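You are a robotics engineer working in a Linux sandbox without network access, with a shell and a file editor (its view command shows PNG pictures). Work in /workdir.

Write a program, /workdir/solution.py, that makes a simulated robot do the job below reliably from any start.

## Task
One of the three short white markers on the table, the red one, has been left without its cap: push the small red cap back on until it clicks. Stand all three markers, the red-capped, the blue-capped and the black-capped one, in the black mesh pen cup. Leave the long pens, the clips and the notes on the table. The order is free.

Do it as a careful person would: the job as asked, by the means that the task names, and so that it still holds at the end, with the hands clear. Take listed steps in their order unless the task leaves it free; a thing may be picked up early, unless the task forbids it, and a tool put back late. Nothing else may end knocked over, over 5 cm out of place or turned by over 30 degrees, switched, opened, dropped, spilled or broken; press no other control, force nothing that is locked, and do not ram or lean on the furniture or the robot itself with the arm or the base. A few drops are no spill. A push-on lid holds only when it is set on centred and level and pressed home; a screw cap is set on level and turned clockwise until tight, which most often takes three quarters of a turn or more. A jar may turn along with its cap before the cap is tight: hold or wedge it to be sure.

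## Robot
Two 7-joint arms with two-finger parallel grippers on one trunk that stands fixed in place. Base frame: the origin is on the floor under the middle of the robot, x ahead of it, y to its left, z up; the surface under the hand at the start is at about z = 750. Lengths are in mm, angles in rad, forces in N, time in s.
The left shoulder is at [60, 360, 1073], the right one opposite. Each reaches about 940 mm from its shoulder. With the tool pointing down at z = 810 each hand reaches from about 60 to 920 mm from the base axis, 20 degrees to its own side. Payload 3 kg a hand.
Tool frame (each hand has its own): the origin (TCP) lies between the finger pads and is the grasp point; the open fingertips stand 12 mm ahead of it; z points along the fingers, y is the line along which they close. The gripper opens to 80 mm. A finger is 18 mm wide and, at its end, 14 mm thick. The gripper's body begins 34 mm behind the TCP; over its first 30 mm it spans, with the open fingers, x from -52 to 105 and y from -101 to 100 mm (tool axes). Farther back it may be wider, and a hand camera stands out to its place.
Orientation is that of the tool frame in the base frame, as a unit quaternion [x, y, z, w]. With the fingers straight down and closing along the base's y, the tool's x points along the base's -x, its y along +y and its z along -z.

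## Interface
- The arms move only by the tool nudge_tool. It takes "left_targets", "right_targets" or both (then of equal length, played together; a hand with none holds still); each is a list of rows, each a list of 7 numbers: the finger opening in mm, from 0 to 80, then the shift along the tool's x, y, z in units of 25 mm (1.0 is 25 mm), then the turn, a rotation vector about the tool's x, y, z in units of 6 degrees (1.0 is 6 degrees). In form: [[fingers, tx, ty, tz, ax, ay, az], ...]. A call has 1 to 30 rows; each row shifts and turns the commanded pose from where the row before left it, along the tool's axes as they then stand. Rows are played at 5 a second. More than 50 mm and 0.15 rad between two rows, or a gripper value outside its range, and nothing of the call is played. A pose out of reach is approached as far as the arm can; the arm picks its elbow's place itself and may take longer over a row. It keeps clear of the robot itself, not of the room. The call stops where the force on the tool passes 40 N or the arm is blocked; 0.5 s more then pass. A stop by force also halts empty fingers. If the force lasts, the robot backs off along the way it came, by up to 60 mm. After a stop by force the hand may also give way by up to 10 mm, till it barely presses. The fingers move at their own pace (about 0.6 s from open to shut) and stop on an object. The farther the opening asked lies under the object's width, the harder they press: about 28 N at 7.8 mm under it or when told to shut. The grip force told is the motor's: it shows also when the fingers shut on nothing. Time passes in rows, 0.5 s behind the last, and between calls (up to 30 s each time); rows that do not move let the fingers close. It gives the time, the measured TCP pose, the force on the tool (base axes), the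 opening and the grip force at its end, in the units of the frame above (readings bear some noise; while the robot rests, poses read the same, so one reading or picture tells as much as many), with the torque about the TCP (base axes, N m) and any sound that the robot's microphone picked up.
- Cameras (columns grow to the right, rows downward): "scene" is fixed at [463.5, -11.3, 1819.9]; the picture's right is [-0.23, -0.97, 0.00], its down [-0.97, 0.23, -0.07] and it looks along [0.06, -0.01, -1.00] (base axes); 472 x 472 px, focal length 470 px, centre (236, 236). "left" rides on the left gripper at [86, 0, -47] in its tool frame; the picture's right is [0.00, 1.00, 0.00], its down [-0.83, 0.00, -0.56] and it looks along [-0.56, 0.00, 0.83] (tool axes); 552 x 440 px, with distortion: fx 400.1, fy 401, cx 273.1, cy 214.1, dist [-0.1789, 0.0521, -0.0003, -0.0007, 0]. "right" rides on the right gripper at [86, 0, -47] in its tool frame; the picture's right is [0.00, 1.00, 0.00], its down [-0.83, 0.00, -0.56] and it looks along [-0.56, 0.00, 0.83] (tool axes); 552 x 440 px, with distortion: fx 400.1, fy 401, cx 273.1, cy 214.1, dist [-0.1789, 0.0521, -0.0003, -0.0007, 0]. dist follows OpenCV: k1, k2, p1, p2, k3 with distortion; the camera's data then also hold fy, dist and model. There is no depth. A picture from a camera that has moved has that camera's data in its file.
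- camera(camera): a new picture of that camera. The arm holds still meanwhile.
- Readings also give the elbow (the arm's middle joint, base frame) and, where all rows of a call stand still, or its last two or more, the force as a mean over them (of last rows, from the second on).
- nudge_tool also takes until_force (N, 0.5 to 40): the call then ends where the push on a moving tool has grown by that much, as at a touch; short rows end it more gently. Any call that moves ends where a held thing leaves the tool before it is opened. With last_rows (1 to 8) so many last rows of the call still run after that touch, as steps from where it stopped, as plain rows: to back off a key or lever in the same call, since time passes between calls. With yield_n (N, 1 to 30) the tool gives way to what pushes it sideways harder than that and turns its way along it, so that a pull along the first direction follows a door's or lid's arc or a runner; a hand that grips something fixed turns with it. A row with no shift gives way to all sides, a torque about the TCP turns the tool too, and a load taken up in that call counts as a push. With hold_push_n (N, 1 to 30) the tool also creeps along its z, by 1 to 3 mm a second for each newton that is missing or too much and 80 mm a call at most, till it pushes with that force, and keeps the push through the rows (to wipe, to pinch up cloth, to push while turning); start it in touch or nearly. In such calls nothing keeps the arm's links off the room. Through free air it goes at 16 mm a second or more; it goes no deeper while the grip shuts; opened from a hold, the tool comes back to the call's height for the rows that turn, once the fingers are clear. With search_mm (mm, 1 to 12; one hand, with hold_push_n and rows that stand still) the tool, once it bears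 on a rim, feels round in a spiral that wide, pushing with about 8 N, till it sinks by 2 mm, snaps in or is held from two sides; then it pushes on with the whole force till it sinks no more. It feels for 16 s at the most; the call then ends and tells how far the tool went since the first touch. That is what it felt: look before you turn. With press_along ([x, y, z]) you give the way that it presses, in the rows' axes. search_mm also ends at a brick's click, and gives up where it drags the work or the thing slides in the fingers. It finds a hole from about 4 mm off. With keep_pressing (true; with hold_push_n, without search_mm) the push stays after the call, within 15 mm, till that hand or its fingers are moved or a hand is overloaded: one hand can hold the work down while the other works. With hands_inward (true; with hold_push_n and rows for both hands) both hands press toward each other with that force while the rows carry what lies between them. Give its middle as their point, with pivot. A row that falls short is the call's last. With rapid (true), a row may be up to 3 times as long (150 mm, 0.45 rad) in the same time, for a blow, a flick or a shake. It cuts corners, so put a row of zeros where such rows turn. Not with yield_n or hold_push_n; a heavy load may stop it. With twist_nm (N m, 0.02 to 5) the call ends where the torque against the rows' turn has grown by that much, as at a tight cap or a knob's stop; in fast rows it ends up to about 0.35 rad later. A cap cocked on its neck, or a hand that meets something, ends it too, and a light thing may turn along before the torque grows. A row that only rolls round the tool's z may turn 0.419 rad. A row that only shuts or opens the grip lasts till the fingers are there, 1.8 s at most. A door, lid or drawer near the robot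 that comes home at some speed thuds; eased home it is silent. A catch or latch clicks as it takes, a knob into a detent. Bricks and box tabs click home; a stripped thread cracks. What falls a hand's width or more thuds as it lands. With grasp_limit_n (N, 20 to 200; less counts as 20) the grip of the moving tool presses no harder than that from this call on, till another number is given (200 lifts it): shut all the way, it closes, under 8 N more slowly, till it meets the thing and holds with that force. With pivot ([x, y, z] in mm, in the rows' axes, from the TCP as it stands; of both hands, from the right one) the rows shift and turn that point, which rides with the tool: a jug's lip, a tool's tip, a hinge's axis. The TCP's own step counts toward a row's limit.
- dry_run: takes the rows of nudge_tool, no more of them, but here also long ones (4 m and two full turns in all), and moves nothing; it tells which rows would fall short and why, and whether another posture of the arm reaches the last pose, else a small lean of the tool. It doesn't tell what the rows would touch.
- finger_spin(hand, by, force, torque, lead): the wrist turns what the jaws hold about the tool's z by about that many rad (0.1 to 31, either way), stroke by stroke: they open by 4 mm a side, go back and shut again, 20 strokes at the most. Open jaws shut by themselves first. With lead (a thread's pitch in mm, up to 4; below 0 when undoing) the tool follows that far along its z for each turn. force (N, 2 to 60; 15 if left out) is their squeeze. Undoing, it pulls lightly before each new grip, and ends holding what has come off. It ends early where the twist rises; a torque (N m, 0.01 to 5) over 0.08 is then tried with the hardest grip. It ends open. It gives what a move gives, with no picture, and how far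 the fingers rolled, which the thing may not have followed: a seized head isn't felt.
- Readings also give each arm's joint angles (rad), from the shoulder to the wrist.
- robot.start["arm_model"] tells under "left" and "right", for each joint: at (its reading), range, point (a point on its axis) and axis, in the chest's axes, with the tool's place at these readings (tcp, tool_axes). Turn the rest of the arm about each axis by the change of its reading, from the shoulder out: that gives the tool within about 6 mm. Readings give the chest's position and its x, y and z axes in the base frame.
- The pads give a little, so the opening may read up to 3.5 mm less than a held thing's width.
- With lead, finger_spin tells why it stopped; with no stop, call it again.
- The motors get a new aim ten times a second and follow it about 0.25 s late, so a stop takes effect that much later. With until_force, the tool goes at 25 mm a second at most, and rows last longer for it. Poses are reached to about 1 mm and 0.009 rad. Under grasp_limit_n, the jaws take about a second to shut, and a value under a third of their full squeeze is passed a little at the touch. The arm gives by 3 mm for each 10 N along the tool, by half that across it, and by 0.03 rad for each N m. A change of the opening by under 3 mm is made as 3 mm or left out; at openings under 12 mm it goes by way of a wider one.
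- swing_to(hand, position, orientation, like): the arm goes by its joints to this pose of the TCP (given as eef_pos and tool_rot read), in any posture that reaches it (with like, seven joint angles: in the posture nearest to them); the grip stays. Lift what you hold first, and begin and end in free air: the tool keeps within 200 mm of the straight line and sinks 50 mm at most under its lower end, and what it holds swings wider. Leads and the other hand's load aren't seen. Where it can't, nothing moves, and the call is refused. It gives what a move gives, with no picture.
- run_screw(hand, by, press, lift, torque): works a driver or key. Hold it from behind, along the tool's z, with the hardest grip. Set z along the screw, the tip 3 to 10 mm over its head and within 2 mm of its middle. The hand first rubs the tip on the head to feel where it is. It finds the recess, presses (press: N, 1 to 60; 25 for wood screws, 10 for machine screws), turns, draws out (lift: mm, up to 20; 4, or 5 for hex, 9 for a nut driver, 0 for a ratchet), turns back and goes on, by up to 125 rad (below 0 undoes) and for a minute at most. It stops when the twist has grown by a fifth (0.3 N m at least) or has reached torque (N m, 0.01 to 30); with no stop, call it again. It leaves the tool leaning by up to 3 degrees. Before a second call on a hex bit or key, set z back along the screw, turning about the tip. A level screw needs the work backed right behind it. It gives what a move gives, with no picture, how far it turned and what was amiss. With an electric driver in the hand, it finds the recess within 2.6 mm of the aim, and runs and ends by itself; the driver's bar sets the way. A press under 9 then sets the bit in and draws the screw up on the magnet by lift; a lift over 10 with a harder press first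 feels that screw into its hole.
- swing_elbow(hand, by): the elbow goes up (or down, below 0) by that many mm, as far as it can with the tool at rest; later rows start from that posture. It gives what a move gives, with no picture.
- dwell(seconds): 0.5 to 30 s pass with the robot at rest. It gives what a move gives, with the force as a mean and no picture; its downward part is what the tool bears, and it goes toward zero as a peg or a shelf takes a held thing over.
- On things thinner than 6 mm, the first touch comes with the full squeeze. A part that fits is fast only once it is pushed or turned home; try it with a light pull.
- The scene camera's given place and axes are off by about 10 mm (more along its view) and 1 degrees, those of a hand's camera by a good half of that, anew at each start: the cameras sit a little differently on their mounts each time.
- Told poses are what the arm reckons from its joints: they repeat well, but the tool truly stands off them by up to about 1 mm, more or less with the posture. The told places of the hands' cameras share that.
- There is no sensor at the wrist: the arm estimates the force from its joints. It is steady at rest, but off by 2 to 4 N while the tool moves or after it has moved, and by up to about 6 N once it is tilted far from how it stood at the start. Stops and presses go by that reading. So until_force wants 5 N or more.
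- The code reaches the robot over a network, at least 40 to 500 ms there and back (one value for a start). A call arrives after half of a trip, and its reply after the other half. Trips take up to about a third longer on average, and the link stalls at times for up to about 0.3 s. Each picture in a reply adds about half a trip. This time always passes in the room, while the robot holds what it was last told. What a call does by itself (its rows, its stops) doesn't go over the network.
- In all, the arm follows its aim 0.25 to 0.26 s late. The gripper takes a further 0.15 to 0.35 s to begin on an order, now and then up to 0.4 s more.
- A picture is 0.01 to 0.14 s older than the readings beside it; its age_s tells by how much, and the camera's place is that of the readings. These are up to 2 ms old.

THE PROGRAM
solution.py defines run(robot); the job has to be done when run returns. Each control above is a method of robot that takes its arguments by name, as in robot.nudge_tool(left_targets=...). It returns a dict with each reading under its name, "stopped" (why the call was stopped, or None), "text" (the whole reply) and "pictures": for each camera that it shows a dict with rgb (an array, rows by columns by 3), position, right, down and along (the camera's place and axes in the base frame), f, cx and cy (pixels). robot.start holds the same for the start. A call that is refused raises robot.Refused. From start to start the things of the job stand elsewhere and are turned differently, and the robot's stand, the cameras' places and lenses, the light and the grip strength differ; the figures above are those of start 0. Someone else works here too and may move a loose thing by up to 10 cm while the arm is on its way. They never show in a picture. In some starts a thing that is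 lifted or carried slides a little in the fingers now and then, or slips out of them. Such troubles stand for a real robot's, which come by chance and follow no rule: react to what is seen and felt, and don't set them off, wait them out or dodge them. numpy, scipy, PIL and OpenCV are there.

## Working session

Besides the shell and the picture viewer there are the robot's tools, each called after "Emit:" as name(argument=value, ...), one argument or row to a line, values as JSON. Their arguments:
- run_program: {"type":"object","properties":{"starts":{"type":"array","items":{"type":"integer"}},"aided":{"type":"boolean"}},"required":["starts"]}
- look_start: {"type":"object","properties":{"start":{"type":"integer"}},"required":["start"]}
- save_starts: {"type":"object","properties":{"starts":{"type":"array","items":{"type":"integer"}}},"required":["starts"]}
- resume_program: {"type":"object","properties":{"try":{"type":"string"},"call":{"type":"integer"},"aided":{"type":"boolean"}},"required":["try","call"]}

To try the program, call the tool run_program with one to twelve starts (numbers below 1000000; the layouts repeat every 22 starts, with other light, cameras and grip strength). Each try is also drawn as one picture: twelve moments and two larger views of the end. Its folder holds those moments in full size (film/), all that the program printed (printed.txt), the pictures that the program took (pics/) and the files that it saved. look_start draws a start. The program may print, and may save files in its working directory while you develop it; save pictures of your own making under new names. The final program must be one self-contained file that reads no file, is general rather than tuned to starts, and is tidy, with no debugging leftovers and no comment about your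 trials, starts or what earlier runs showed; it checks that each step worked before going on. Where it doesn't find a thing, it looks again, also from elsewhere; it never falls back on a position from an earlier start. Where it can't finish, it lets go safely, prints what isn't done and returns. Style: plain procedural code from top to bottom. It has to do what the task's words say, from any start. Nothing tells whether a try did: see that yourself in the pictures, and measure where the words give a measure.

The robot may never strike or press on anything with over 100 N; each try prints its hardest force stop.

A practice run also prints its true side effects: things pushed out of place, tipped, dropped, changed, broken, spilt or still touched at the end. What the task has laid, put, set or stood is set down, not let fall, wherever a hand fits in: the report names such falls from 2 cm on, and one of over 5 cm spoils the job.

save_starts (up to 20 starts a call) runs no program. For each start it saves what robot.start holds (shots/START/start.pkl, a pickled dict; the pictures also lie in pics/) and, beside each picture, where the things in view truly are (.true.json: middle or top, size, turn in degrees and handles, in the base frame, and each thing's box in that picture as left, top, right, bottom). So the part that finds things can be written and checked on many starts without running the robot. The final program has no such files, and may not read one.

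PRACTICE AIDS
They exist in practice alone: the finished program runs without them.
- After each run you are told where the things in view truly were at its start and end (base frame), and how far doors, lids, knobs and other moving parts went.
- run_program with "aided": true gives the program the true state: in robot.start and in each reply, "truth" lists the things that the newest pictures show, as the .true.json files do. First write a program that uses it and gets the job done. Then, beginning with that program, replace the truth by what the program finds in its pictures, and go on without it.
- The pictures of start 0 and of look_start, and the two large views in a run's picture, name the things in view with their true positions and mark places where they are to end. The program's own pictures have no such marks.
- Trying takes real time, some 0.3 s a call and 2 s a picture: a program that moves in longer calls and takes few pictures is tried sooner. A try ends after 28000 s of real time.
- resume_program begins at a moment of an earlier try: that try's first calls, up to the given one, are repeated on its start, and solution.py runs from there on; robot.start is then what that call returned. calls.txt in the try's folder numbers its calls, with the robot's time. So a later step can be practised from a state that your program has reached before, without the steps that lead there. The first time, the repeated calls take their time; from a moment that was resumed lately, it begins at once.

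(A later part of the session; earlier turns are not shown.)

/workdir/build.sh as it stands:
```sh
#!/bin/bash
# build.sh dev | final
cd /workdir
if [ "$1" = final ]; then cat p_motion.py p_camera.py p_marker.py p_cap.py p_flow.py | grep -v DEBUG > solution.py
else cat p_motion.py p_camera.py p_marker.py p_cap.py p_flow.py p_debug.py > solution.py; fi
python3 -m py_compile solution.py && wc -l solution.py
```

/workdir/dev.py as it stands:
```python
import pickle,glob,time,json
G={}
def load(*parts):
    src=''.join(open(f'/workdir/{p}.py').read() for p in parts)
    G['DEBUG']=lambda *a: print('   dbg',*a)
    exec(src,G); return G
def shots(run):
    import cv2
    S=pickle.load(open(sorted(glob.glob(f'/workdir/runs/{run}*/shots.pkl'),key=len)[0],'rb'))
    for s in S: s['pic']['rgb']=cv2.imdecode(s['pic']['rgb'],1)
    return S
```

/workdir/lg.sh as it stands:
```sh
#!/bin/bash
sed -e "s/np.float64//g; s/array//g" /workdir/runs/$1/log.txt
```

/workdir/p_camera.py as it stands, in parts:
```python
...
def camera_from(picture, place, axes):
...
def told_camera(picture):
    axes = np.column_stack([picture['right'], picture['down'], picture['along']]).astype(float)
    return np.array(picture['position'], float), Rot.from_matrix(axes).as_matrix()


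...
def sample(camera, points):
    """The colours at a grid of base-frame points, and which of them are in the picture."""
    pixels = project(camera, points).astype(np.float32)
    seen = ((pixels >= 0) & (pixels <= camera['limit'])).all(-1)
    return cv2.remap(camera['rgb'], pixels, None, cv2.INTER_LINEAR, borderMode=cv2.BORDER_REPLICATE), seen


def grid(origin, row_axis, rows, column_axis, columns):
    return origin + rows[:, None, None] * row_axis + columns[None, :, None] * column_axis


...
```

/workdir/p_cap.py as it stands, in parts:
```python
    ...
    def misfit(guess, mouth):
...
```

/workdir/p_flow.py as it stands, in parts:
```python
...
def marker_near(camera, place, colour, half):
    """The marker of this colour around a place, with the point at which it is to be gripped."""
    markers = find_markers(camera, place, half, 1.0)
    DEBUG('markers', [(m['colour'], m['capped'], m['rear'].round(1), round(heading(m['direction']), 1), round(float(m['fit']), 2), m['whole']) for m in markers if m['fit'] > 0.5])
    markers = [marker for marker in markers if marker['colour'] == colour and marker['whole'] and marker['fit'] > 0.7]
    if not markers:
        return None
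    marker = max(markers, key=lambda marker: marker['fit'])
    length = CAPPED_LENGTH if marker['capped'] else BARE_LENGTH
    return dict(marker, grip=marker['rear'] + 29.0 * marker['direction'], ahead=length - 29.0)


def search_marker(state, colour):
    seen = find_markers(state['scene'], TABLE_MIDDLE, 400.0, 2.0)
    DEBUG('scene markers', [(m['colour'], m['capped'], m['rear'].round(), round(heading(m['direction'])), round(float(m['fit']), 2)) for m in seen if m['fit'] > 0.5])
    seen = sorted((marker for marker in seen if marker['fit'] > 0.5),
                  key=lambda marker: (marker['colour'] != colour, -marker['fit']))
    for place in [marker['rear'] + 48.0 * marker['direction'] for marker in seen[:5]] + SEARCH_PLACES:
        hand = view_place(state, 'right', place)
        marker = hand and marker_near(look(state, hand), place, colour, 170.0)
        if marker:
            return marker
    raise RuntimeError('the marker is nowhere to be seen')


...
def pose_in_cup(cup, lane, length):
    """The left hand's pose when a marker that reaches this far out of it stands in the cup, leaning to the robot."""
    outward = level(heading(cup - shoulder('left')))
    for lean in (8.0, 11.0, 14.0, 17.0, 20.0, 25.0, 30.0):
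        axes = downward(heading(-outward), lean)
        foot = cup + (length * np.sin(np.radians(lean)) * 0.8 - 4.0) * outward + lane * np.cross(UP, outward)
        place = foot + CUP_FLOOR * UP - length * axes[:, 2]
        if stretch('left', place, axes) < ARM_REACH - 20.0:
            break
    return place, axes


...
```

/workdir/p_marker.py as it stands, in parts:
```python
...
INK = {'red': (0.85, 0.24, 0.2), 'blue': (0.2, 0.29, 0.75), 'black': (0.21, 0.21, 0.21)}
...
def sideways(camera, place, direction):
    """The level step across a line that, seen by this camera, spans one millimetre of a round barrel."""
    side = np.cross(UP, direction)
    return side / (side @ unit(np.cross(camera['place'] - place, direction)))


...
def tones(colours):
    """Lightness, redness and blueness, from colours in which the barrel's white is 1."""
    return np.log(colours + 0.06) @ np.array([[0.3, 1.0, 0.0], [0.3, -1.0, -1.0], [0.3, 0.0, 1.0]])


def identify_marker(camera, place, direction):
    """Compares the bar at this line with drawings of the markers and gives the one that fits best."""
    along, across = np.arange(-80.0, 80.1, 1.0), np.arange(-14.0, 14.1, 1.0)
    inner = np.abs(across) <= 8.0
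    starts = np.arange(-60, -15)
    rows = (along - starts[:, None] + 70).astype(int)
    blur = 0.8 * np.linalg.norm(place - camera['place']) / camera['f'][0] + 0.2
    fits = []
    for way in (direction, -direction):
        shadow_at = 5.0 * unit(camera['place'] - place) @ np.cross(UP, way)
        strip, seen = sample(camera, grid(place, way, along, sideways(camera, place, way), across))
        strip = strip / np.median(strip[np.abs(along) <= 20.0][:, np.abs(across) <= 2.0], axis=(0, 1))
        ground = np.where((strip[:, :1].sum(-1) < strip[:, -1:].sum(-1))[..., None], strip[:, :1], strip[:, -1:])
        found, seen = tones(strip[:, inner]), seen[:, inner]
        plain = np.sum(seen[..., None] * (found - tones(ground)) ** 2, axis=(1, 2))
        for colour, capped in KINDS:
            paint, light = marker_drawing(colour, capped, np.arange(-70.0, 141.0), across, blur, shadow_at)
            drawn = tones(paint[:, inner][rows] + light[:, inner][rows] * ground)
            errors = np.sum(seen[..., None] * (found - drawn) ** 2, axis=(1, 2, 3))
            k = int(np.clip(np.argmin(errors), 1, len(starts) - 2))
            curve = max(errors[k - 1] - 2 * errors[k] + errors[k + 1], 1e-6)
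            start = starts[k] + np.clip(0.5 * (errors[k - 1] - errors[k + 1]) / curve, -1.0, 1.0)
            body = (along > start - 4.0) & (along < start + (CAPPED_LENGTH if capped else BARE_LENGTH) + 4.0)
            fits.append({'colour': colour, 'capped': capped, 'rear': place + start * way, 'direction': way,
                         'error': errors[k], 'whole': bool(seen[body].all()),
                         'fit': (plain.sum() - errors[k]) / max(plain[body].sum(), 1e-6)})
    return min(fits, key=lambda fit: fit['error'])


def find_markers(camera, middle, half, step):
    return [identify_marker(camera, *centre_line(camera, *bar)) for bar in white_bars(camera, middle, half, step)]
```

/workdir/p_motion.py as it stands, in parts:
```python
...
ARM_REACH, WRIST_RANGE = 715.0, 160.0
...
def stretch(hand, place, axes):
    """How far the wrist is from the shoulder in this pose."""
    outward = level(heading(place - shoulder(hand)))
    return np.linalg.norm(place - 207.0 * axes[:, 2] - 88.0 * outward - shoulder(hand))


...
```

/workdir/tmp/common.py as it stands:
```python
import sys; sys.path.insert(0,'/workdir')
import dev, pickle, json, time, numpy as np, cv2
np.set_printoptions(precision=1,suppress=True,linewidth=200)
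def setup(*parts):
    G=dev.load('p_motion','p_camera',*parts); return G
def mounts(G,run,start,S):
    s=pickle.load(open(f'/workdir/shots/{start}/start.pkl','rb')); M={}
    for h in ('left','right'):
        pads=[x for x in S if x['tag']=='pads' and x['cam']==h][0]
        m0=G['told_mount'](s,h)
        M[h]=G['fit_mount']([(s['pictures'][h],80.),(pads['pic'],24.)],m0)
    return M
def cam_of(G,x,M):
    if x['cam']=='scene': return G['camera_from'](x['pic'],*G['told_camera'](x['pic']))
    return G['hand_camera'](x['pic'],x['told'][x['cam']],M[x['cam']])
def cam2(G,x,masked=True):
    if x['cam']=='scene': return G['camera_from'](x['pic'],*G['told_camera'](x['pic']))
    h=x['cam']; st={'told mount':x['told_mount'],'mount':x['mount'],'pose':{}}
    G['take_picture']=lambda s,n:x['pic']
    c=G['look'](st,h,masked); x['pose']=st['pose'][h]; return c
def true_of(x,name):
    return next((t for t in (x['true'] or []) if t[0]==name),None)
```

View /workdir/tmp/m.png

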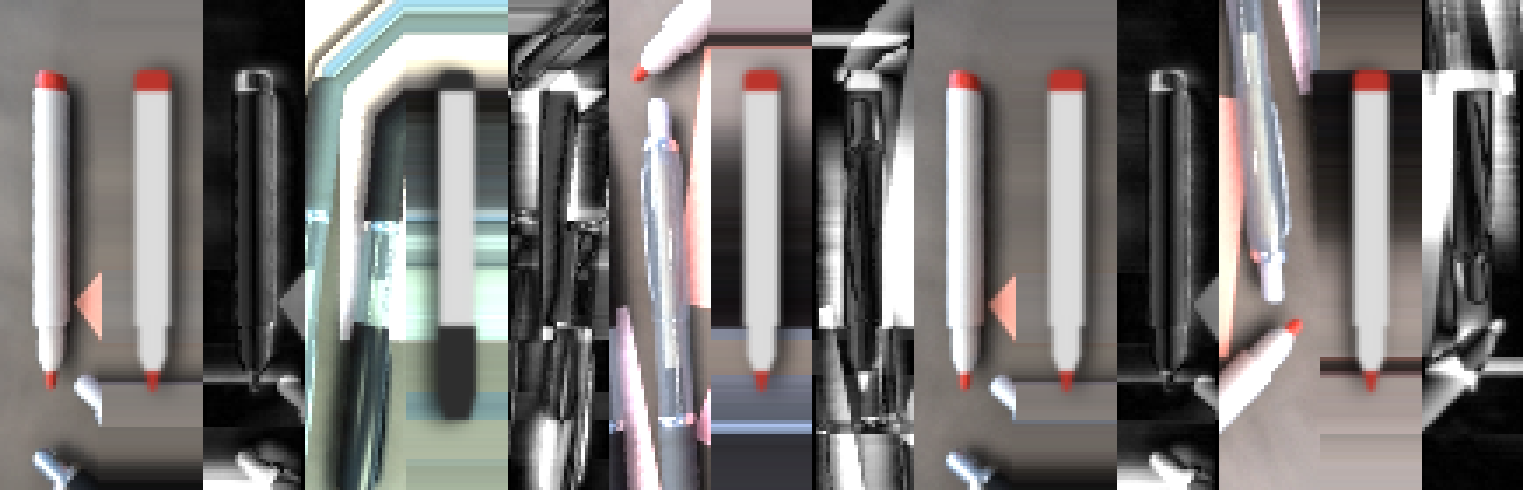

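```bash
cd /workdir/tmp; cat > t_fit3.py <<'E'
from common import *
from multiprocessing import Pool
G=setup('p_marker','p_cap'); globals().update(G); G['DEBUG']=lambda *a:None
def parts(cam,m):
    along,across=np.arange(0,99.),np.arange(-2,2.1)
    st=sample(cam,grid(m['rear'],m['direction'],along,sideways(cam,m['rear']+45*m['direction'],m['direction']),across))[0]
    st=st/np.median(st[10:68],axis=(0,1)); T=tones(st); ink=tones(np.array(INK[m['colour']])); w=tones(np.ones(3))
    head=T[77:95] if m['capped'] else T[87:89,1:4]
    return np.array([np.median(np.linalg.norm(T[1:4]-ink,axis=-1)),np.percentile(np.linalg.norm(T[8:70]-w,axis=-1),90),np.median(np.linalg.norm(head-ink,axis=-1))]),np.median(T[1:4],axis=(0,1))-ink
def job(a):
    run,i,x=a; out=[]
    cam=cam2(G,x); hit=cam['place']+cam['axes'][:,2]*(755-cam['place'][2])/cam['axes'][2,2]
    for m in find_markers(cam,hit,170,1.):
        if not m['whole']: continue
        t=true_of(x,m['colour']+' marker'); ok=bool(t and t[3]>80 and np.linalg.norm(m['rear']+45.5*m['direction']-t[1])<10)
        out.append((ok,m['colour'],m['capped'],round(float(m['fit']),2),*parts(cam,m),run,i,x['tag'][:8]))
    return out
J=[]
for run in sys.argv[1:]:
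    S=dev.shots(run); J+=[(run,i,x) for i,x in enumerate(S[:60]) if x['tag'].startswith(('search_marker','pick_up_marker','search_cap'))]
with Pool(2) as P: R=sum(P.map(job,J),[])
np.set_printoptions(precision=2)
for r in sorted([r for r in R if r[0]],key=lambda r:r[3]): print(*r)
F=[r for r in R if not r[0]]; print(len(F))
for r in sorted(F,key=lambda r:(r[4]*[1,2,1]).max())[:14]: print(*r)
E
python3 t_fit3.py 010_start1 011_start0 011_start11 011_start14
```

```text
True red False 0.53 [0.25 0.29 0.65] [-0.01 -0.03  0.02] 011_start11 43 search_m
True red False 0.56 [0.21 0.27 0.53] [ 0.08 -0.07  0.02] 011_start11 24 search_m
True red False 0.62 [0.2  0.27 0.26] [ 0.16 -0.09  0.04] 011_start11 54 search_m
True red False 0.63 [0.18 0.25 0.35] [ 0.14 -0.08  0.02] 011_start11 35 search_m
True red False 0.64 [0.22 0.25 0.23] [ 0.2  -0.09  0.02] 011_start11 16 search_m
True red False 0.68 [0.24 0.26 0.24] [ 0.2  -0.1   0.01] 011_start14 16 search_m
True red False 0.68 [0.25 0.26 0.23] [ 0.19 -0.11  0.01] 011_start14 36 search_m
True red False 0.68 [0.22 0.27 0.23] [ 0.19 -0.07  0.02] 011_start14 56 search_m
True red False 0.72 [0.21 0.23 0.4 ] [ 0.16 -0.13  0.03] 011_start0 16 search_m
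True red False 0.75 [0.21 0.22 0.21] [ 0.16 -0.04 -0.02] 010_start1 19 search_m
True blue True 0.78 [0.24 0.25 0.24] [-0.05 -0.19  0.05] 011_start11 10 search_m
True black True 0.79 [0.2  0.15 0.13] [-0.06 -0.05  0.07] 011_start11 4 search_m
True blue True 0.79 [0.22 0.25 0.27] [ 0.05 -0.12  0.06] 011_start14 10 search_m
True black True 0.81 [0.13 0.14 0.14] [ 0.02 -0.03  0.04] 011_start0 4 search_m
True blue True 0.81 [0.19 0.21 0.28] [ 0.01 -0.09  0.  ] 011_start0 10 search_m
True black True 0.83 [0.14 0.11 0.14] [-0.03 -0.02  0.04] 011_start14 4 search_m
True blue True 0.84 [0.21 0.24 0.21] [-0.03 -0.15  0.02] 010_start1 12 search_m
True black True 0.86 [0.18 0.12 0.15] [-0.06 -0.01  0.04] 010_start1 5 search_m
True black True 0.88 [0.24 0.12 0.18] [-0.19 -0.01  0.05] 011_start11 5 pick_up_
True black True 0.9 [0.21 0.1  0.2 ] [-0.21 -0.01  0.02] 010_start1 6 pick_up_
True red False 0.9 [0.11 0.13 0.21] [ 0.1  -0.04 -0.01] 010_start1 22 pick_up_
True red False 0.91 [0.18 0.12 0.4 ] [ 0.14 -0.13 -0.  ] 011_start0 19 pick_up_
True blue True 0.91 [0.18 0.14 0.29] [ 0.04 -0.12  0.02] 011_start11 11 pick_up_
True blue True 0.92 [0.2  0.12 0.26] [ 0.   -0.17  0.03] 010_start1 13 pick_up_
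True black True 0.92 [0.09 0.09 0.21] [-0.04 -0.03  0.03] 011_start0 5 pick_up_
True blue True 0.92 [0.15 0.11 0.34] [ 0.09 -0.1  -0.04] 011_start0 11 pick_up_
True black True 0.93 [0.16 0.06 0.27] [-0.13  0.02 -0.01] 011_start14 5 pick_up_
True blue True 0.93 [0.13 0.14 0.21] [ 0.06 -0.05 -0.01] 011_start14 11 pick_up_
40
False black True 0.46 [0.63 0.24 0.34] [ 0.62 -0.08 -0.08] 011_start14 24 search_m
False black True 0.45 [0.65 0.25 0.31] [ 0.64 -0.07 -0.09] 011_start14 44 search_m
False red False 0.52 [1.17 0.33 1.11] [ 0.54 -1.03  0.06] 011_start11 35 search_m
False red False 0.19 [1.21 0.49 1.24] [ 0.16 -1.19  0.08] 011_start11 23 search_m
False red False 0.17 [1.21 0.49 1.24] [ 0.16 -1.19  0.08] 011_start11 42 search_m
False red False 0.55 [1.17 0.36 1.26] [ 0.56 -1.02  0.12] 011_start14 56 search_m
False red False -0.34 [1.28 0.19 1.28] [ 0.66 -1.09  0.13] 011_start11 57 search_m
False red False 0.57 [1.08 0.35 1.3 ] [ 0.2  -1.05  0.11] 011_start11 16 search_m
False red False 0.58 [1.06 0.33 1.31] [ 0.21 -1.04  0.12] 011_start11 54 search_m
False red False 0.36 [1.14 0.49 1.33] [ 0.49 -1.03  0.04] 011_start11 24 search_m
False red False 0.32 [1.14 0.5  1.34] [ 0.53 -1.02  0.01] 011_start11 43 search_m
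False red False 0.44 [1.14 0.52 1.35] [ 0.57 -0.98  0.06] 011_start14 44 search_m
False red False 0.17 [1.3  0.39 1.35] [ 0.74 -1.07  0.1 ] 011_start11 23 search_m
False red False 0.16 [1.34 0.37 1.38] [ 0.78 -1.08  0.13] 011_start11 42 search_m
```

```bash
cd /workdir && python3 - <<'E'
s=open('p_marker.py').read()
s=s.replace('''            errors = np.sum(seen[..., None] * (found - drawn) ** 2, axis=(1, 2, 3))
''','''            misfit = seen * np.sum((found - drawn) ** 2, axis=-1)
            errors = misfit.sum(axis=(1, 2))
''')
s=s.replace('''            fits.append({'colour': colour, 'capped': capped, 'rear': place + start * way, 'direction': way,
                         'error': errors[k], 'whole': bool(seen[body].all()),
                         'fit': (plain.sum() - errors[k]) / max(plain[body].sum(), 1e-6)})
''','''            spine = np.sqrt(misfit[k, int(starts[k] - along[0]):, 7:10])
            flaw = max(np.median(spine[1:4]), np.percentile(spine[8:70], 90), np.median(spine[77:89]) / 1.5)
            fits.append({'colour': colour, 'capped': capped, 'rear': place + start * way, 'direction': way,
                         'error': errors[k], 'whole': bool(seen[body].all()),
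                         'fit': (plain.sum() - errors[k]) / max(plain[body].sum(), 1e-6) - flaw})
''')
open('p_marker.py','w').write(s)
s=open('p_flow.py').read()
s=s.replace("marker['whole'] and marker['fit'] > 0.7]","marker['whole'] and marker['fit'] > 0.1]")
s=s.replace("for m in markers if m['fit'] > 0.5]","for m in markers if m['fit'] > -0.2]").replace("for m in seen if m['fit'] > 0.5]","for m in seen if m['fit'] > -0.1]")
s=s.replace("for marker in seen if marker['fit'] > 0.5)","for marker in seen if marker['fit'] > 0.0)")
s=s.replace("(length * np.sin(np.radians(lean)) * 0.8 - 4.0) * outward","(0.5 * length * np.sin(np.radians(lean)) - 1.5) * outward")
s=s.replace("if stretch('left', place, axes) < ARM_REACH - 20.0:","if stretch('left', place, axes) < ARM_REACH - 5.0:")
open('p_flow.py','w').write(s)
E
cd tmp; sed -i 's/^for r in sorted(\[r for r in R if r\[0\]\],key=lambda r:r\[3\]): print(\*r)/for r in sorted([r for r in R if r[0]],key=lambda r:r[3])[:5]: print(*r)/; s/key=lambda r:(r\[4\]\*\[1,2,1\]).max())\[:14\]/key=lambda r:-r[3])[:4]/' t_fit3.py; python3 t_fit3.py 010_start1 011_start0 011_start11 011_start14
cat > t_scene.py <<'E'
from common import *
from multiprocessing import Pool
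G=setup('p_marker','p_cap'); globals().update(G); G['DEBUG']=lambda *a:None
def job(i):
    s=pickle.load(open(f'/workdir/shots/{i}/start.pkl','rb')); p=s['pictures']['scene']; cam=camera_from(p,*told_camera(p))
    T={t['name']:t for t in json.load(open(f'/workdir/shots/{i}/pics/000_scene.true.json'))['things']}
    o=[]
    for m in find_markers(cam,np.array([640,0,750.]),400,2.):
        t=T.get(m['colour']+' marker'); ok=t and np.linalg.norm(m['rear']+45*m['direction']-t['centre'])<45
        if m['fit']>0 or ok: o.append(f"{m['colour']}{'+' if ok else '?'}{m['fit']:.2f}")
    return f"{i}: "+' '.join(o)
with Pool(2) as P: print(' | '.join(P.map(job,range(20))))
E
python3 t_scene.py; cd ..; ./lg.sh 011_start11 | grep "^  shot 15" | cut -c1-500
```

```text
True red False 0.25 [0.25 0.29 0.65] [-0.01 -0.03  0.02] 011_start11 43 search_m
True red False 0.33 [0.21 0.27 0.53] [ 0.08 -0.07  0.02] 011_start11 24 search_m
True red False 0.45 [0.22 0.25 0.23] [ 0.2  -0.09  0.02] 011_start11 16 search_m
True red False 0.45 [0.18 0.25 0.35] [ 0.14 -0.08  0.02] 011_start11 35 search_m
True red False 0.45 [0.25 0.26 0.23] [ 0.19 -0.11  0.01] 011_start14 36 search_m
40
False red False -0.16 [0.64 0.48 1.39] [ 0.54 -0.27  0.  ] 011_start14 24 search_m
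False black True -0.18 [0.63 0.24 0.34] [ 0.62 -0.08 -0.08] 011_start14 24 search_m
False black True -0.21 [0.65 0.25 0.31] [ 0.64 -0.07 -0.09] 011_start14 44 search_m
False red False -0.48 [1.06 0.33 1.31] [ 0.21 -1.04  0.12] 011_start11 54 search_m
0: black+0.74 blue+0.70 red+0.49 | 1: red+0.56 blue+0.81 black+0.85 | 2: blue+0.51 black+0.34 red+0.44 red?0.12 black?0.08 | 3: black+0.49 blue+0.78 red+0.42 | 4: red+0.65 blue+0.75 black+0.62 black?0.31 | 5: blue+0.74 black+0.73 red+0.52 red?0.03 | 6: black+0.49 blue+0.70 red+0.63 | 7: blue+0.57 black+0.71 red+0.35 | 8: red+0.57 blue+0.76 black+0.69 black?0.02 | 9: red+0.58 black+0.73 blue+0.69 | 10: black+0.67 blue+0.79 red+0.43 black?0.09 | 11: black+0.62 red+0.49 blue+0.68 black?0.04 | 12: red+0.45 blue+0.59 | 13: red+0.57 blue+0.81 black+0.74 black?0.05 | 14: red+0.61 black+0.71 blue+0.70 black?0.21 | 15: black+0.84 blue+0.70 red+0.29 | 16: red+0.60 black+0.77 blue+0.64 | 17: black+0.78 blue+0.73 red+0.50 red?0.08 | 18: blue+0.70 black+0.76 red+0.51 | 19: red+0.57 black+0.72 blue+0.77 black?0.08
  shot 15 left hover_over_cup<search_cup [('red', [809, -106, 755], 15.0, 90), ('pen cup', [902, 219, 799], -52.0, 0), ('blue', [905, 230, 789], 150.0, 46), ('black', [902, 215, 787], -170.0, 50), ('cap', [876, 233, 816], 150.0, 46), ('cap', [873, 222, 812], -170.0, 50)]
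```

```bash
cd /workdir && sed -i "s/marker\['whole'\] and marker\['fit'\] > 0.1\]/marker['whole'] and marker['fit'] > 0.05]/" p_flow.py && ./build.sh dev && cat > sm.sh <<'E'
#!/bin/bash
# summary of runs with this prefix
for d in /workdir/runs/$1*; do r=$(basename $d); echo "== $r"
/workdir/lg.sh $r | grep "!!!\|left the tool\|thud\|pop" | cut -c1-200
/workdir/lg.sh $r | grep -o "slide .*\|cup touch.*\|line up \[[^]]*\]" | paste -s | cut -c1-400
/workdir/lg.sh $r | grep "snap" | grep -o "F \[[^]]*\]"
/workdir/lg.sh $r | grep "^  shot" | tail -1 | grep -o "('\(red\|blue\|black\|pen cup\)[^)]*)" | paste -s
done
E
chmod +x sm.sh
```

```text
1059 solution.py
```

Emit:
run_program(
  starts=[11,14,29,33,36,44],
  aided=true,
)

```text
start 11: the program ran to its end; ended at 576 s after 285 calls; force stops 0; side effects: none; picture: runs/012_start11/film.png
truly, at the start (base frame, mm): red marker middle [809.0, -106.0, 755.0], turned 15.0 degrees; pen cup middle [902.0, 219.0, 799.0], turned -52.0 degrees; blue marker middle [469.0, -85.0, 755.0], turned 0.0 degrees; black marker middle [543.0, 179.0, 755.0], turned -30.0 degrees; marker cap middle [563.0, 213.0, 755.0], turned -30.0 degrees; black pen button middle [684.0, -135.0, 767.0], slid to -0.0 (shut 0.0, open 7.0); medium pink clip jaw middle [654.0, -165.0, 756.0], turned to -0.0 degrees (shut 0.0, open 36.0); gel pen middle [638.0, -192.0, 755.0], turned 113.0 degrees; pen cap middle [630.0, -122.0, 757.0], turned -95.0 degrees; medium binder clip middle [653.0, -165.0, 753.0], turned 58.0 degrees; upper medium pink clip handle middle [666.0, -145.0, 754.0], turned to -0.0 degrees (shut 0.0, open 163.0); marker cap middle [510.0, 19.0, 763.0], turned -90.0 degrees; gel pen middle [643.0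, -75.0, 761.0], turned -149.0 degrees; black pen refill middle [684.0, -133.0, 755.0], slid to -0.0 (shut 0.0, open 7.0); lower medium pink clip handle middle [665.0, -146.0, 752.0], turned to -0.0 degrees (shut 0.0, open 163.0); memo note middle [643.0, -132.0, 751.0], its own corners [[678.0, -91.0, 751.0], [603.0, -97.0, 751.0], [608.0, -172.0, 756.0], [683.0, -167.0, 750.0]], 100% lying open
truly, at the end (base frame, mm): red marker middle [885.0, 202.0, 797.0], turned 78.0 degrees; pen cup middle [899.0, 216.0, 799.0], turned -49.0 degrees; blue marker middle [890.0, 226.0, 796.0], turned -173.0 degrees; black marker middle [888.0, 217.0, 796.0], turned -133.0 degrees; black pen button middle [571.0, -222.0, 756.0], slid to -0.0 (shut 0.0, open 7.0); storage box lid middle [737.0, -534.0, 827.0], turned to 182.3 degrees (shut 0.0, open 182.0); memo note middle [607.0, -207.0, 750.0], its own corners [[588.0, -257.0, 750.0], [657.0, -226.0, 750.0], [627.0, -157.0, 750.0], [557.0, -187.0, 750.0]], 100% lying open; storage box middle [728.0, -389.0, 798.0], turned -87.0 degrees; gel pen middle [638.0, -192.0, 755.0], turned 113.0 degrees; phone middle [590.0, -732.0, 754.0], turned 84.0 degrees; memo note middle [696.0, -220.0, 750.0], its own corners [[735.0, -184.0, 750.0], [659.0, -181.0, 750.0], [657.0, -257.0, 750.0], [733.0, -260.0, 750.0]], 100% lying open; medium pink clip jaw middle [654.0, -165.0, 756.0], turned to -0.0 degrees (shut 0.0, open 36.0); medium binder clip middle [653.0, -165.0, 753.0], turned 58.0 degrees
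truly, parts that move: black pen button slides from 0 (shut) to 7 (open) mm: -0 at the start, -0 to -0 on the way, -0 at the end; medium pink clip jaw turns from 0 (shut) to 36 (open) degrees: -0 at the start, -0 to -0 on the way, -0 at the end; upper medium pink clip handle turns from 0 (shut) to 163 (open) degrees: -0 at the start, -0 to -0 on the way, -0 at the end; black pen refill slides from 0 (shut) to 7 (open) mm: -0 at the start, -0 to -0 on the way, -0 at the end; lower medium pink clip handle turns from 0 (shut) to 163 (open) degrees: -0 at the start, -0 to -0 on the way, -0 at the end; storage box lid turns from 0 (shut) to 182 (open) degrees: 182.3 at the start, 182.3 to 182.3 on the way, 182.3 at the end; clear pen button slides from 0 (shut) to 7 (open) mm: -0 at the start, -0 to -0 on the way, -0 at the end; clear pen refill slides from 0 (shut) to 7 (open) mm: -0 at the start, -0 to -0 on the way, -0 at the end
Starting over: stopped in row 9 (left hand): the held thing left the tool; the commanded pose is now the measured one
Starting over: the cap is held the wrong way round
While clearing the hands: stopped in row 6 (left hand): the held thing left the tool; the commanded pose is now the measured one
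Starting over: the marker is nowhere to be seen
All three markers are in the cup.

start 14: the program ran to its end; ended at 329 s after 160 calls; force stops 0; side effects: none; picture: runs/012_start14/film.png
truly, at the start (base frame, mm): red marker middle [809.0, -205.0, 755.0], turned 15.0 degrees; pen cup middle [672.0, 29.0, 799.0], turned -167.0 degrees; blue marker middle [469.0, -184.0, 755.0], turned 0.0 degrees; black marker middle [543.0, 79.0, 755.0], turned -30.0 degrees; black pen button middle [572.0, -321.0, 756.0], slid to -0.0 (shut 0.0, open 7.0); marker cap middle [563.0, 113.0, 755.0], turned -30.0 degrees; memo note middle [607.0, -307.0, 750.0], its own corners [[588.0, -357.0, 750.0], [657.0, -326.0, 750.0], [627.0, -257.0, 750.0], [557.0, -287.0, 750.0]], 100% lying open; gel pen middle [638.0, -292.0, 755.0], turned 113.0 degrees; medium pink clip jaw middle [654.0, -265.0, 756.0], turned to -0.0 degrees (shut 0.0, open 36.0); pen cap middle [630.0, -218.0, 756.0], turned 84.0 degrees; medium binder clip middle [653.0, -265.0, 753.0], turned 58.0 degrees; black pen button middle [682.0, -238.0, 768.0], slid to -0.0 (shut 0.0, open 7.0); memo note middle [596.0, -205.0, 750.0], its own corners [[628.0, -248.0, 750.0], [639.0, -173.0, 750.0], [564.0, -161.0, 750.0], [552.0, -236.0, 750.0]], 100% lying open; memo note middle [643.0, -233.0, 751.0], its own corners [[678.0, -192.0, 751.0], [603.0, -198.0, 751.0], [609.0, -273.0, 756.0], [684.0, -268.0, 750.0]], 100% lying open; upper medium pink clip handle middle [666.0, -245.0, 754.0], turned to -0.0 degrees (shut 0.0, open 163.0); lower medium pink clip handle middle [666.0, -246.0, 752.0], turned to -0.0 degrees (shut 0.0, open 163.0)
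truly, at the end (base frame, mm): red marker middle [656.0, 28.0, 797.0], turned 123.0 degrees; pen cup middle [672.0, 29.0, 799.0], turned -167.0 degrees; blue marker middle [667.0, 47.0, 797.0], turned 128.0 degrees; black marker middle [660.0, 37.0, 797.0], turned 178.0 degrees; black pen button middle [572.0, -321.0, 756.0], slid to -0.0 (shut 0.0, open 7.0); memo note middle [607.0, -307.0, 750.0], its own corners [[588.0, -357.0, 750.0], [657.0, -326.0, 750.0], [627.0, -257.0, 750.0], [557.0, -287.0, 750.0]], 100% lying open; gel pen middle [638.0, -292.0, 755.0], turned 113.0 degrees; medium pink clip jaw middle [654.0, -265.0, 756.0], turned to -0.0 degrees (shut 0.0, open 36.0); medium binder clip middle [653.0, -265.0, 753.0], turned 58.0 degrees; memo note middle [596.0, -205.0, 750.0], its own corners [[628.0, -248.0, 750.0], [639.0, -173.0, 750.0], [564.0, -161.0, 750.0], [552.0, -236.0, 750.0]], 100% lying open; pen cap middle [630.0, -218.0, 756.0], turned 84.0 degrees; storage box middle [728.0, -489.0, 798.0], turned -87.0 degrees; memo note middle [643.0, -233.0, 751.0], its own corners [[678.0, -192.0, 751.0], [603.0, -198.0, 751.0], [609.0, -273.0, 756.0], [684.0, -268.0, 750.0]], 100% lying open; memo note middle [696.0, -320.0, 750.0], its own corners [[735.0, -283.0, 750.0], [659.0, -281.0, 750.0], [657.0, -357.0, 750.0], [733.0, -359.0, 750.0]], 100% lying open; upper medium pink clip handle middle [666.0, -245.0, 754.0], turned to -0.0 degrees (shut 0.0, open 163.0); lower medium pink clip handle middle [666.0, -246.0, 752.0], turned to -0.0 degrees (shut 0.0, open 163.0)
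truly, parts that move: black pen button slides from 0 (shut) to 7 (open) mm: -0 at the start, -0 to -0 on the way, -0 at the end; medium pink clip jaw turns from 0 (shut) to 36 (open) degrees: -0 at the start, -0 to -0 on the way, -0 at the end; upper medium pink clip handle turns from 0 (shut) to 163 (open) degrees: -0 at the start, -0 to -0 on the way, -0 at the end; lower medium pink clip handle turns from 0 (shut) to 163 (open) degrees: -0 at the start, -0 to -0 on the way, -0 at the end; black pen refill slides from 0 (shut) to 7 (open) mm: -0 at the start, -0 to -0 on the way, -0 at the end; clear pen refill slides from 0 (shut) to 7 (open) mm: -0 at the start, -0 to -0 on the way, -0 at the end; small pink clip jaw turns from 0 (shut) to 36 (open) degrees: -0 at the start, -0 to -0 on the way, -0 at the end; medium green clip jaw turns from 0 (shut) to 36 (open) degrees: -0 at the start, -0 to -0 on the way, -0 at the end
All three markers are in the cup.

start 29: the program ran to its end; ended at 545 s after 236 calls; force stops 1, the hardest at 40 N; side effects: none; picture: runs/012_start29/film.png
truly, at the start (base frame, mm): red marker middle [759.0, -106.0, 755.0], turned 15.0 degrees; pen cup middle [781.0, 132.0, 799.0], turned 31.0 degrees; blue marker middle [419.0, -85.0, 755.0], turned 0.0 degrees; black marker middle [493.0, 179.0, 755.0], turned -30.0 degrees; black pen button middle [633.0, -137.0, 768.0], slid to -0.0 (shut 0.0, open 7.0); gel pen middle [588.0, -192.0, 755.0], turned 113.0 degrees; medium pink clip jaw middle [604.0, -165.0, 756.0], turned to -0.0 degrees (shut 0.0, open 36.0); medium binder clip middle [603.0, -166.0, 753.0], turned 58.0 degrees; upper medium pink clip handle middle [616.0, -146.0, 754.0],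 turned to -0.0 degrees (shut 0.0, open 163.0); black pen refill middle [650.0, -168.0, 756.0], slid to -0.0 (shut 0.0, open 7.0); pen cap middle [580.0, -117.0, 756.0], turned 83.0 degrees; lower medium pink clip handle middle [616.0, -146.0, 752.0], turned to -0.0 degrees (shut 0.0, open 163.0); black pen refill middle [635.0, -132.0, 755.0], slid to -0.0 (shut 0.0, open 7.0); memo note middle [557.0, -207.0, 750.0], its own corners [[538.0, -257.0, 750.0], [607.0, -226.0, 750.0], [577.0, -157.0, 750.0], [507.0, -187.0, 750.0]], 100% lying open; large green clip jaw middle [672.0, -210.0, 758.0], turned to -0.0 degrees (shut 0.0, open 36.0); black pen button middle [521.0, -222.0, 756.0], slid to -0.0 (shut 0.0, open 7.0)
truly, at the end (base frame, mm): red marker middle [764.0, 123.0, 798.0], turned 121.0 degrees; pen cup middle [781.0, 132.0, 799.0], turned 31.0 degrees; blue marker middle [769.0, 145.0, 797.0], turned 132.0 degrees; black marker middle [767.0, 135.0, 797.0], turned -177.0 degrees; black pen button middle [521.0, -222.0, 756.0], slid to -0.0 (shut 0.0, open 7.0); storage box lid middle [704.0, -529.0, 827.0], turned to 182.3 degrees (shut 0.0, open 182.0); memo note middle [557.0, -207.0, 750.0], its own corners [[538.0, -257.0, 750.0], [607.0, -226.0, 750.0], [577.0, -157.0, 750.0], [507.0, -187.0, 750.0]], 100% lying open; storage box middle [699.0, -384.0, 798.0], turned -88.0 degrees; gel pen middle [588.0, -192.0, 755.0], turned 113.0 degrees; memo note middle [646.0, -220.0, 750.0], its own corners [[685.0, -184.0, 750.0], [609.0, -181.0, 750.0], [607.0, -257.0, 750.0], [683.0, -260.0, 750.0]], 100% lying open; medium pink clip jaw middle [604.0, -165.0, 756.0], turned to -0.0 degrees (shut 0.0, open 36.0); medium binder clip middle [603.0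, -166.0, 753.0], turned 58.0 degrees; phone middle [540.0, -732.0, 754.0], turned 84.0 degrees; large green clip jaw middle [672.0, -210.0, 758.0], turned to -0.0 degrees (shut 0.0, open 36.0); large binder clip middle [672.0, -211.0, 754.0], turned 110.0 degrees; upper medium pink clip handle middle [616.0, -146.0, 754.0], turned to -0.0 degrees (shut 0.0, open 163.0)
truly, parts that move: black pen button slides from 0 (shut) to 7 (open) mm: -0 at the start, -0 to -0 on the way, -0 at the end; medium pink clip jaw turns from 0 (shut) to 36 (open) degrees: -0 at the start, -0 to -0 on the way, -0 at the end; upper medium pink clip handle turns from 0 (shut) to 163 (open) degrees: -0 at the start, -0 to -0 on the way, -0 at the end; black pen refill slides from 0 (shut) to 7 (open) mm: -0 at the start, -0 to -0 on the way, -0 at the end; lower medium pink clip handle turns from 0 (shut) to 163 (open) degrees: -0 at the start, -0 to -0 on the way, -0 at the end; large green clip jaw turns from 0 (shut) to 36 (open) degrees: -0 at the start, -0 to -0 on the way, -0 at the end; storage box lid turns from 0 (shut) to 182 (open) degrees: 182.3 at the start, 182.3 to 182.3 on the way, 182.3 at the end; clear pen button slides from 0 (shut) to 7 (open) mm: -0 at the start, -0 to -0 on the way, -0 at the end
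Starting over: stopped in row 16 (left hand): the held thing left the tool; the commanded pose is now the measured one
Starting over: stopped in row 10 (right hand): the force on the tool passed its limit at 40 N (the readings are from after the stop); the commanded pose is now the measured one
All three markers are in the cup.

start 33: the program ran to its end; ended at 425 s after 196 calls; force stops 0; side effects: none; picture: runs/012_start33/film.png
truly, at the start (base frame, mm): red marker middle [809.0, -106.0, 755.0], turned 15.0 degrees; pen cup middle [902.0, 219.0, 799.0], turned -52.0 degrees; blue marker middle [469.0, -85.0, 755.0], turned 0.0 degrees; black marker middle [543.0, 179.0, 755.0], turned -30.0 degrees; black pen button middle [572.0, -222.0, 756.0], slid to -0.0 (shut 0.0, open 7.0); gel pen middle [638.0, -192.0, 755.0], turned 113.0 degrees; memo note middle [607.0, -207.0, 750.0], its own corners [[588.0, -257.0, 750.0], [657.0, -226.0, 750.0], [627.0, -157.0, 750.0], [557.0, -187.0, 750.0]], 100% lying open; medium pink clip jaw middle [654.0, -165.0, 756.0], turned to -0.0 degrees (shut 0.0, open 36.0); medium binder clip middle [653.0, -166.0, 753.0], turned 58.0 degrees; black pen button middle [688.0, -132.0, 766.0], slid to -0.0 (shut 0.0, open 7.0); memo note middle [696.0, -220.0, 750.0], its own corners [[735.0, -184.0, 750.0], [659.0, -181.0, 750.0], [657.0, -257.0, 750.0], [733.0, -260.0, 750.0]], 100% lying open; large green clip jaw middle [722.0, -210.0, 758.0], turned to -0.0 degrees (shut 0.0, open 36.0); upper medium pink clip handle middle [666.0, -146.0, 754.0], turned to -0.0 degrees (shut 0.0, open 163.0); black pen refill middle [700.0, -168.0, 756.0], slid to -0.0 (shut 0.0, open 7.0); upper large green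 clip handle middle [712.0, -183.0, 754.0], turned to -0.0 degrees (shut 0.0, open 162.0); pen cap middle [630.0, -119.0, 756.0], turned 84.0 degrees
truly, at the end (base frame, mm): red marker middle [886.0, 211.0, 797.0], turned 144.0 degrees; pen cup middle [899.0, 220.0, 799.0], turned -53.0 degrees; blue marker middle [891.0, 235.0, 797.0], turned 151.0 degrees; black marker middle [889.0, 223.0, 796.0], turned -178.0 degrees; black pen button middle [572.0, -222.0, 756.0], slid to -0.0 (shut 0.0, open 7.0); storage box lid middle [737.0, -534.0, 827.0], turned to 182.3 degrees (shut 0.0, open 182.0); memo note middle [607.0, -207.0, 750.0], its own corners [[588.0, -257.0, 750.0], [657.0, -226.0, 750.0], [627.0, -157.0, 750.0], [557.0, -187.0, 750.0]], 100% lying open; storage box middle [728.0, -389.0, 798.0], turned -87.0 degrees; gel pen middle [638.0, -192.0, 755.0], turned 113.0 degrees; phone middle [590.0, -732.0, 754.0], turned 84.0 degrees; memo note middle [696.0, -220.0, 750.0], its own corners [[735.0, -184.0, 750.0], [659.0, -181.0, 750.0], [657.0, -257.0, 750.0], [733.0, -260.0, 750.0]], 100% lying open; medium pink clip jaw middle [654.0, -165.0, 756.0], turned to -0.0 degrees (shut 0.0, open 36.0); medium binder clip middle [653.0, -166.0, 753.0], turned 58.0 degrees
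truly, parts that move: black pen button slides from 0 (shut) to 7 (open) mm: -0 at the start, -0 to -0 on the way, -0 at the end; medium pink clip jaw turns from 0 (shut) to 36 (open) degrees: -0 at the start, -0 to -0 on the way, -0 at the end; large green clip jaw turns from 0 (shut) to 36 (open) degrees: -0 at the start, -0 to -0 on the way, -0 at the end; upper medium pink clip handle turns from 0 (shut) to 163 (open) degrees: -0 at the start, -0 to -0 on the way, -0 at the end; black pen refill slides from 0 (shut) to 7 (open) mm: -0 at the start, -0 to -0 on the way, -0 at the end; upper large green clip handle turns from 0 (shut) to 162 (open) degrees: -0 at the start, -0 to -0 on the way, -0 at the end; storage box lid turns from 0 (shut) to 182 (open) degrees: 182.3 at the start, 182.3 to 182.3 on the way, 182.3 at the end; clear pen button slides from 0 (shut) to 7 (open) mm: -0 at the start, -0 to -0 on the way, -0 at the end
Starting over: stopped in row 22 (left hand): the held thing left the tool; the commanded pose is now the measured one
All three markers are in the cup.

start 36: the program ran to its end; ended at 327 s after 162 calls; force stops 0; side effects: none; picture: runs/012_start36/film.png
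truly, at the start (base frame, mm): red marker middle [809.0, -205.0, 755.0], turned 15.0 degrees; pen cup middle [672.0, 29.0, 799.0], turned -167.0 degrees; blue marker middle [469.0, -184.0, 755.0], turned 0.0 degrees; black marker middle [543.0, 79.0, 755.0], turned -30.0 degrees; black pen button middle [571.0, -321.0, 756.0], slid to -0.0 (shut 0.0, open 7.0); memo note middle [607.0, -307.0, 750.0], its own corners [[588.0, -357.0, 750.0], [657.0, -326.0, 750.0], [627.0, -257.0, 750.0], [557.0, -287.0, 750.0]], 100% lying open; gel pen middle [638.0, -292.0, 755.0], turned 113.0 degrees; pen cap middle [630.0, -219.0, 757.0], turned 84.0 degrees; medium pink clip jaw middle [654.0, -264.0, 756.0], turned to -0.0 degrees (shut 0.0, open 36.0); medium binder clip middle [653.0, -265.0, 753.0], turned 58.0 degrees; memo note middle [596.0, -204.0, 750.0], its own corners [[628.0, -248.0, 750.0], [639.0, -173.0, 750.0], [564.0, -161.0, 750.0], [553.0, -236.0, 750.0]], 100% lying open; black pen button middle [683.0, -238.0, 768.0], slid to -0.0 (shut 0.0, open 7.0); memo note middle [643.0, -232.0, 751.0], its own corners [[679.0, -192.0, 751.0], [603.0, -196.0, 751.0], [608.0, -272.0, 756.0], [683.0, -267.0, 750.0]], 100% lying open; upper medium pink clip handle middle [666.0, -245.0, 754.0], turned to -0.0 degrees (shut 0.0, open 163.0); lower medium pink clip handle middle [666.0, -245.0, 752.0], turned to -0.0 degrees (shut 0.0, open 163.0); gel pen middle [643.0, -177.0, 761.0], turned -150.0 degrees
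truly, at the end (base frame, mm): red marker middle [652.0, 24.0, 797.0], turned 124.0 degrees; pen cup middle [671.0, 29.0, 799.0], turned -167.0 degrees; blue marker middle [663.0, 44.0, 798.0], turned 129.0 degrees; black marker middle [657.0, 36.0, 798.0], turned 166.0 degrees; black pen button middle [571.0, -321.0, 756.0], slid to -0.0 (shut 0.0, open 7.0); memo note middle [607.0, -307.0, 750.0], its own corners [[588.0, -357.0, 750.0], [657.0, -326.0, 750.0], [627.0, -257.0, 750.0], [557.0, -287.0, 750.0]], 100% lying open; gel pen middle [638.0, -292.0, 755.0], turned 113.0 degrees; medium pink clip jaw middle [654.0, -264.0, 756.0], turned to -0.0 degrees (shut 0.0, open 36.0); memo note middle [596.0, -204.0, 750.0], its own corners [[628.0, -248.0, 750.0], [639.0, -173.0, 750.0], [564.0, -161.0, 750.0], [553.0, -236.0, 750.0]], 100% lying open; medium binder clip middle [653.0, -265.0, 753.0], turned 58.0 degrees; pen cap middle [630.0, -219.0, 757.0], turned 84.0 degrees; storage box middle [728.0, -489.0, 798.0], turned -87.0 degrees; memo note middle [643.0, -232.0, 751.0], its own corners [[679.0, -192.0, 751.0], [603.0, -196.0, 751.0], [608.0, -272.0, 756.0], [683.0, -267.0, 750.0]], 100% lying open; memo note middle [696.0, -320.0, 750.0], its own corners [[735.0, -283.0, 750.0], [659.0, -281.0, 750.0], [657.0, -357.0, 750.0], [733.0, -359.0, 750.0]], 100% lying open; upper medium pink clip handle middle [666.0, -245.0, 754.0], turned to -0.0 degrees (shut 0.0, open 163.0); lower medium pink clip handle middle [666.0, -245.0, 752.0], turned to -0.0 degrees (shut 0.0, open 163.0)
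truly, parts that move: black pen button slides from 0 (shut) to 7 (open) mm: -0 at the start, -0 to -0 on the way, -0 at the end; medium pink clip jaw turns from 0 (shut) to 36 (open) degrees: -0 at the start, -0 to -0 on the way, -0 at the end; upper medium pink clip handle turns from 0 (shut) to 163 (open) degrees: -0 at the start, -0 to -0 on the way, -0 at the end; lower medium pink clip handle turns from 0 (shut) to 163 (open) degrees: -0 at the start, -0 to -0 on the way, -0 at the end; black pen refill slides from 0 (shut) to 7 (open) mm: -0 at the start, -0 to -0 on the way, -0 at the end; clear pen refill slides from 0 (shut) to 7 (open) mm: -0 at the start, -0 to -0 on the way, -0 at the end; small pink clip jaw turns from 0 (shut) to 36 (open) degrees: -0 at the start, -0 to -0 on the way, -0 at the end; medium green clip jaw turns from 0 (shut) to 36 (open) degrees: -0 at the start, -0 to -0 on the way, -0 at the end
All three markers are in the cup.

start 44: the program ran to its end; ended at 312 s after 149 calls; force stops 0; side effects: none; picture: runs/012_start44/film.png
truly, at the start (base frame, mm): red marker middle [809.0, -155.0, 755.0], turned 15.0 degrees; pen cup middle [752.0, 140.0, 799.0], turned -77.0 degrees; blue marker middle [469.0, -134.0, 755.0], turned 0.0 degrees; black marker middle [543.0, 129.0, 755.0], turned -30.0 degrees; marker cap middle [563.0, 163.0, 755.0], turned -30.0 degrees; black pen button middle [572.0, -272.0, 756.0], slid to -0.0 (shut 0.0, open 7.0); marker cap middle [470.0, -95.0, 755.0], turned 0.0 degrees; memo note middle [607.0, -257.0, 750.0], its own corners [[588.0, -307.0, 750.0], [657.0, -276.0, 750.0], [627.0, -207.0, 750.0], [557.0, -237.0, 750.0]], 100% lying open; gel pen middle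 [638.0, -242.0, 755.0], turned 113.0 degrees; memo note middle [596.0, -155.0, 750.0], its own corners [[628.0, -198.0, 750.0], [639.0, -123.0, 750.0], [564.0, -111.0, 750.0], [553.0, -186.0, 750.0]], 100% lying open; pen cap middle [630.0, -170.0, 757.0], turned 84.0 degrees; medium pink clip jaw middle [654.0, -215.0, 756.0], turned to -0.0 degrees (shut 0.0, open 36.0); medium binder clip middle [653.0, -215.0, 753.0], turned 58.0 degrees; memo note middle [643.0, -183.0, 751.0], its own corners [[678.0, -142.0, 751.0], [602.0, -148.0, 751.0], [609.0, -223.0, 756.0], [684.0, -218.0, 750.0]], 100% lying open; small pink clip jaw middle [604.0, -104.0, 755.0], turned to -0.0 degrees (shut 0.0, open 36.0); upper small pink clip handle middle [615.0, -117.0, 754.0], turned to -0.0 degrees (shut 0.0, open 165.0)
truly, at the end (base frame, mm): red marker middle [734.0, 133.0, 798.0], turned 131.0 degrees; pen cup middle [752.0, 141.0, 799.0], turned -78.0 degrees; blue marker middle [741.0, 155.0, 797.0], turned 135.0 degrees; black marker middle [737.0, 143.0, 797.0], turned 176.0 degrees; black pen button middle [572.0, -272.0, 756.0], slid to -0.0 (shut 0.0, open 7.0); memo note middle [607.0, -257.0, 750.0], its own corners [[588.0, -307.0, 750.0], [657.0, -276.0, 750.0], [627.0, -207.0, 750.0], [557.0, -237.0, 750.0]], 100% lying open; gel pen middle [638.0, -242.0, 755.0], turned 113.0 degrees; storage box middle [728.0, -439.0, 798.0], turned -87.0 degrees; storage box lid middle [737.0, -584.0, 827.0], turned to 182.3 degrees (shut 0.0, open 182.0); medium pink clip jaw middle [654.0, -215.0, 756.0], turned to -0.0 degrees (shut 0.0, open 36.0); medium binder clip middle [653.0, -215.0, 753.0], turned 58.0 degrees; memo note middle [696.0, -270.0, 750.0], its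 own corners [[735.0, -233.0, 750.0], [659.0, -231.0, 750.0], [657.0, -307.0, 750.0], [733.0, -309.0, 750.0]], 100% lying open; memo note middle [596.0, -155.0, 750.0], its own corners [[628.0, -198.0, 750.0], [639.0, -123.0, 750.0], [564.0, -111.0, 750.0], [553.0, -186.0, 750.0]], 100% lying open; pen cap middle [629.0, -169.0, 757.0], turned 84.0 degrees; memo note middle [643.0, -183.0, 751.0], its own corners [[678.0, -142.0, 751.0], [602.0, -148.0, 751.0], [609.0, -223.0, 756.0], [684.0, -218.0, 750.0]], 100% lying open; upper medium pink clip handle middle [666.0, -195.0, 754.0], turned to -0.0 degrees (shut 0.0, open 163.0)
truly, parts that move: black pen button slides from 0 (shut) to 7 (open) mm: -0 at the start, -0 to -0 on the way, -0 at the end; medium pink clip jaw turns from 0 (shut) to 36 (open) degrees: -0 at the start, -0 to -0 on the way, -0 at the end; small pink clip jaw turns from 0 (shut) to 36 (open) degrees: -0 at the start, -0 to -0 on the way, -0 at the end; upper small pink clip handle turns from 0 (shut) to 165 (open) degrees: -0 at the start, -0 to -0 on the way, -0 at the end; lower small pink clip handle turns from 0 (shut) to 165 (open) degrees: -0 at the start, -0 to -0 on the way, -0 at the end; storage box lid turns from 0 (shut) to 182 (open) degrees: 182.3 at the start, 182.3 to 182.3 on the way, 182.3 at the end; black pen refill slides from 0 (shut) to 7 (open) mm: -0 at the start, -0 to -0 on the way, -0 at the end; clear pen refill slides from 0 (shut) to 7 (open) mm: -0 at the start, -0 to -0 on the way, -0 at the end
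All three markers are in the cup.
```

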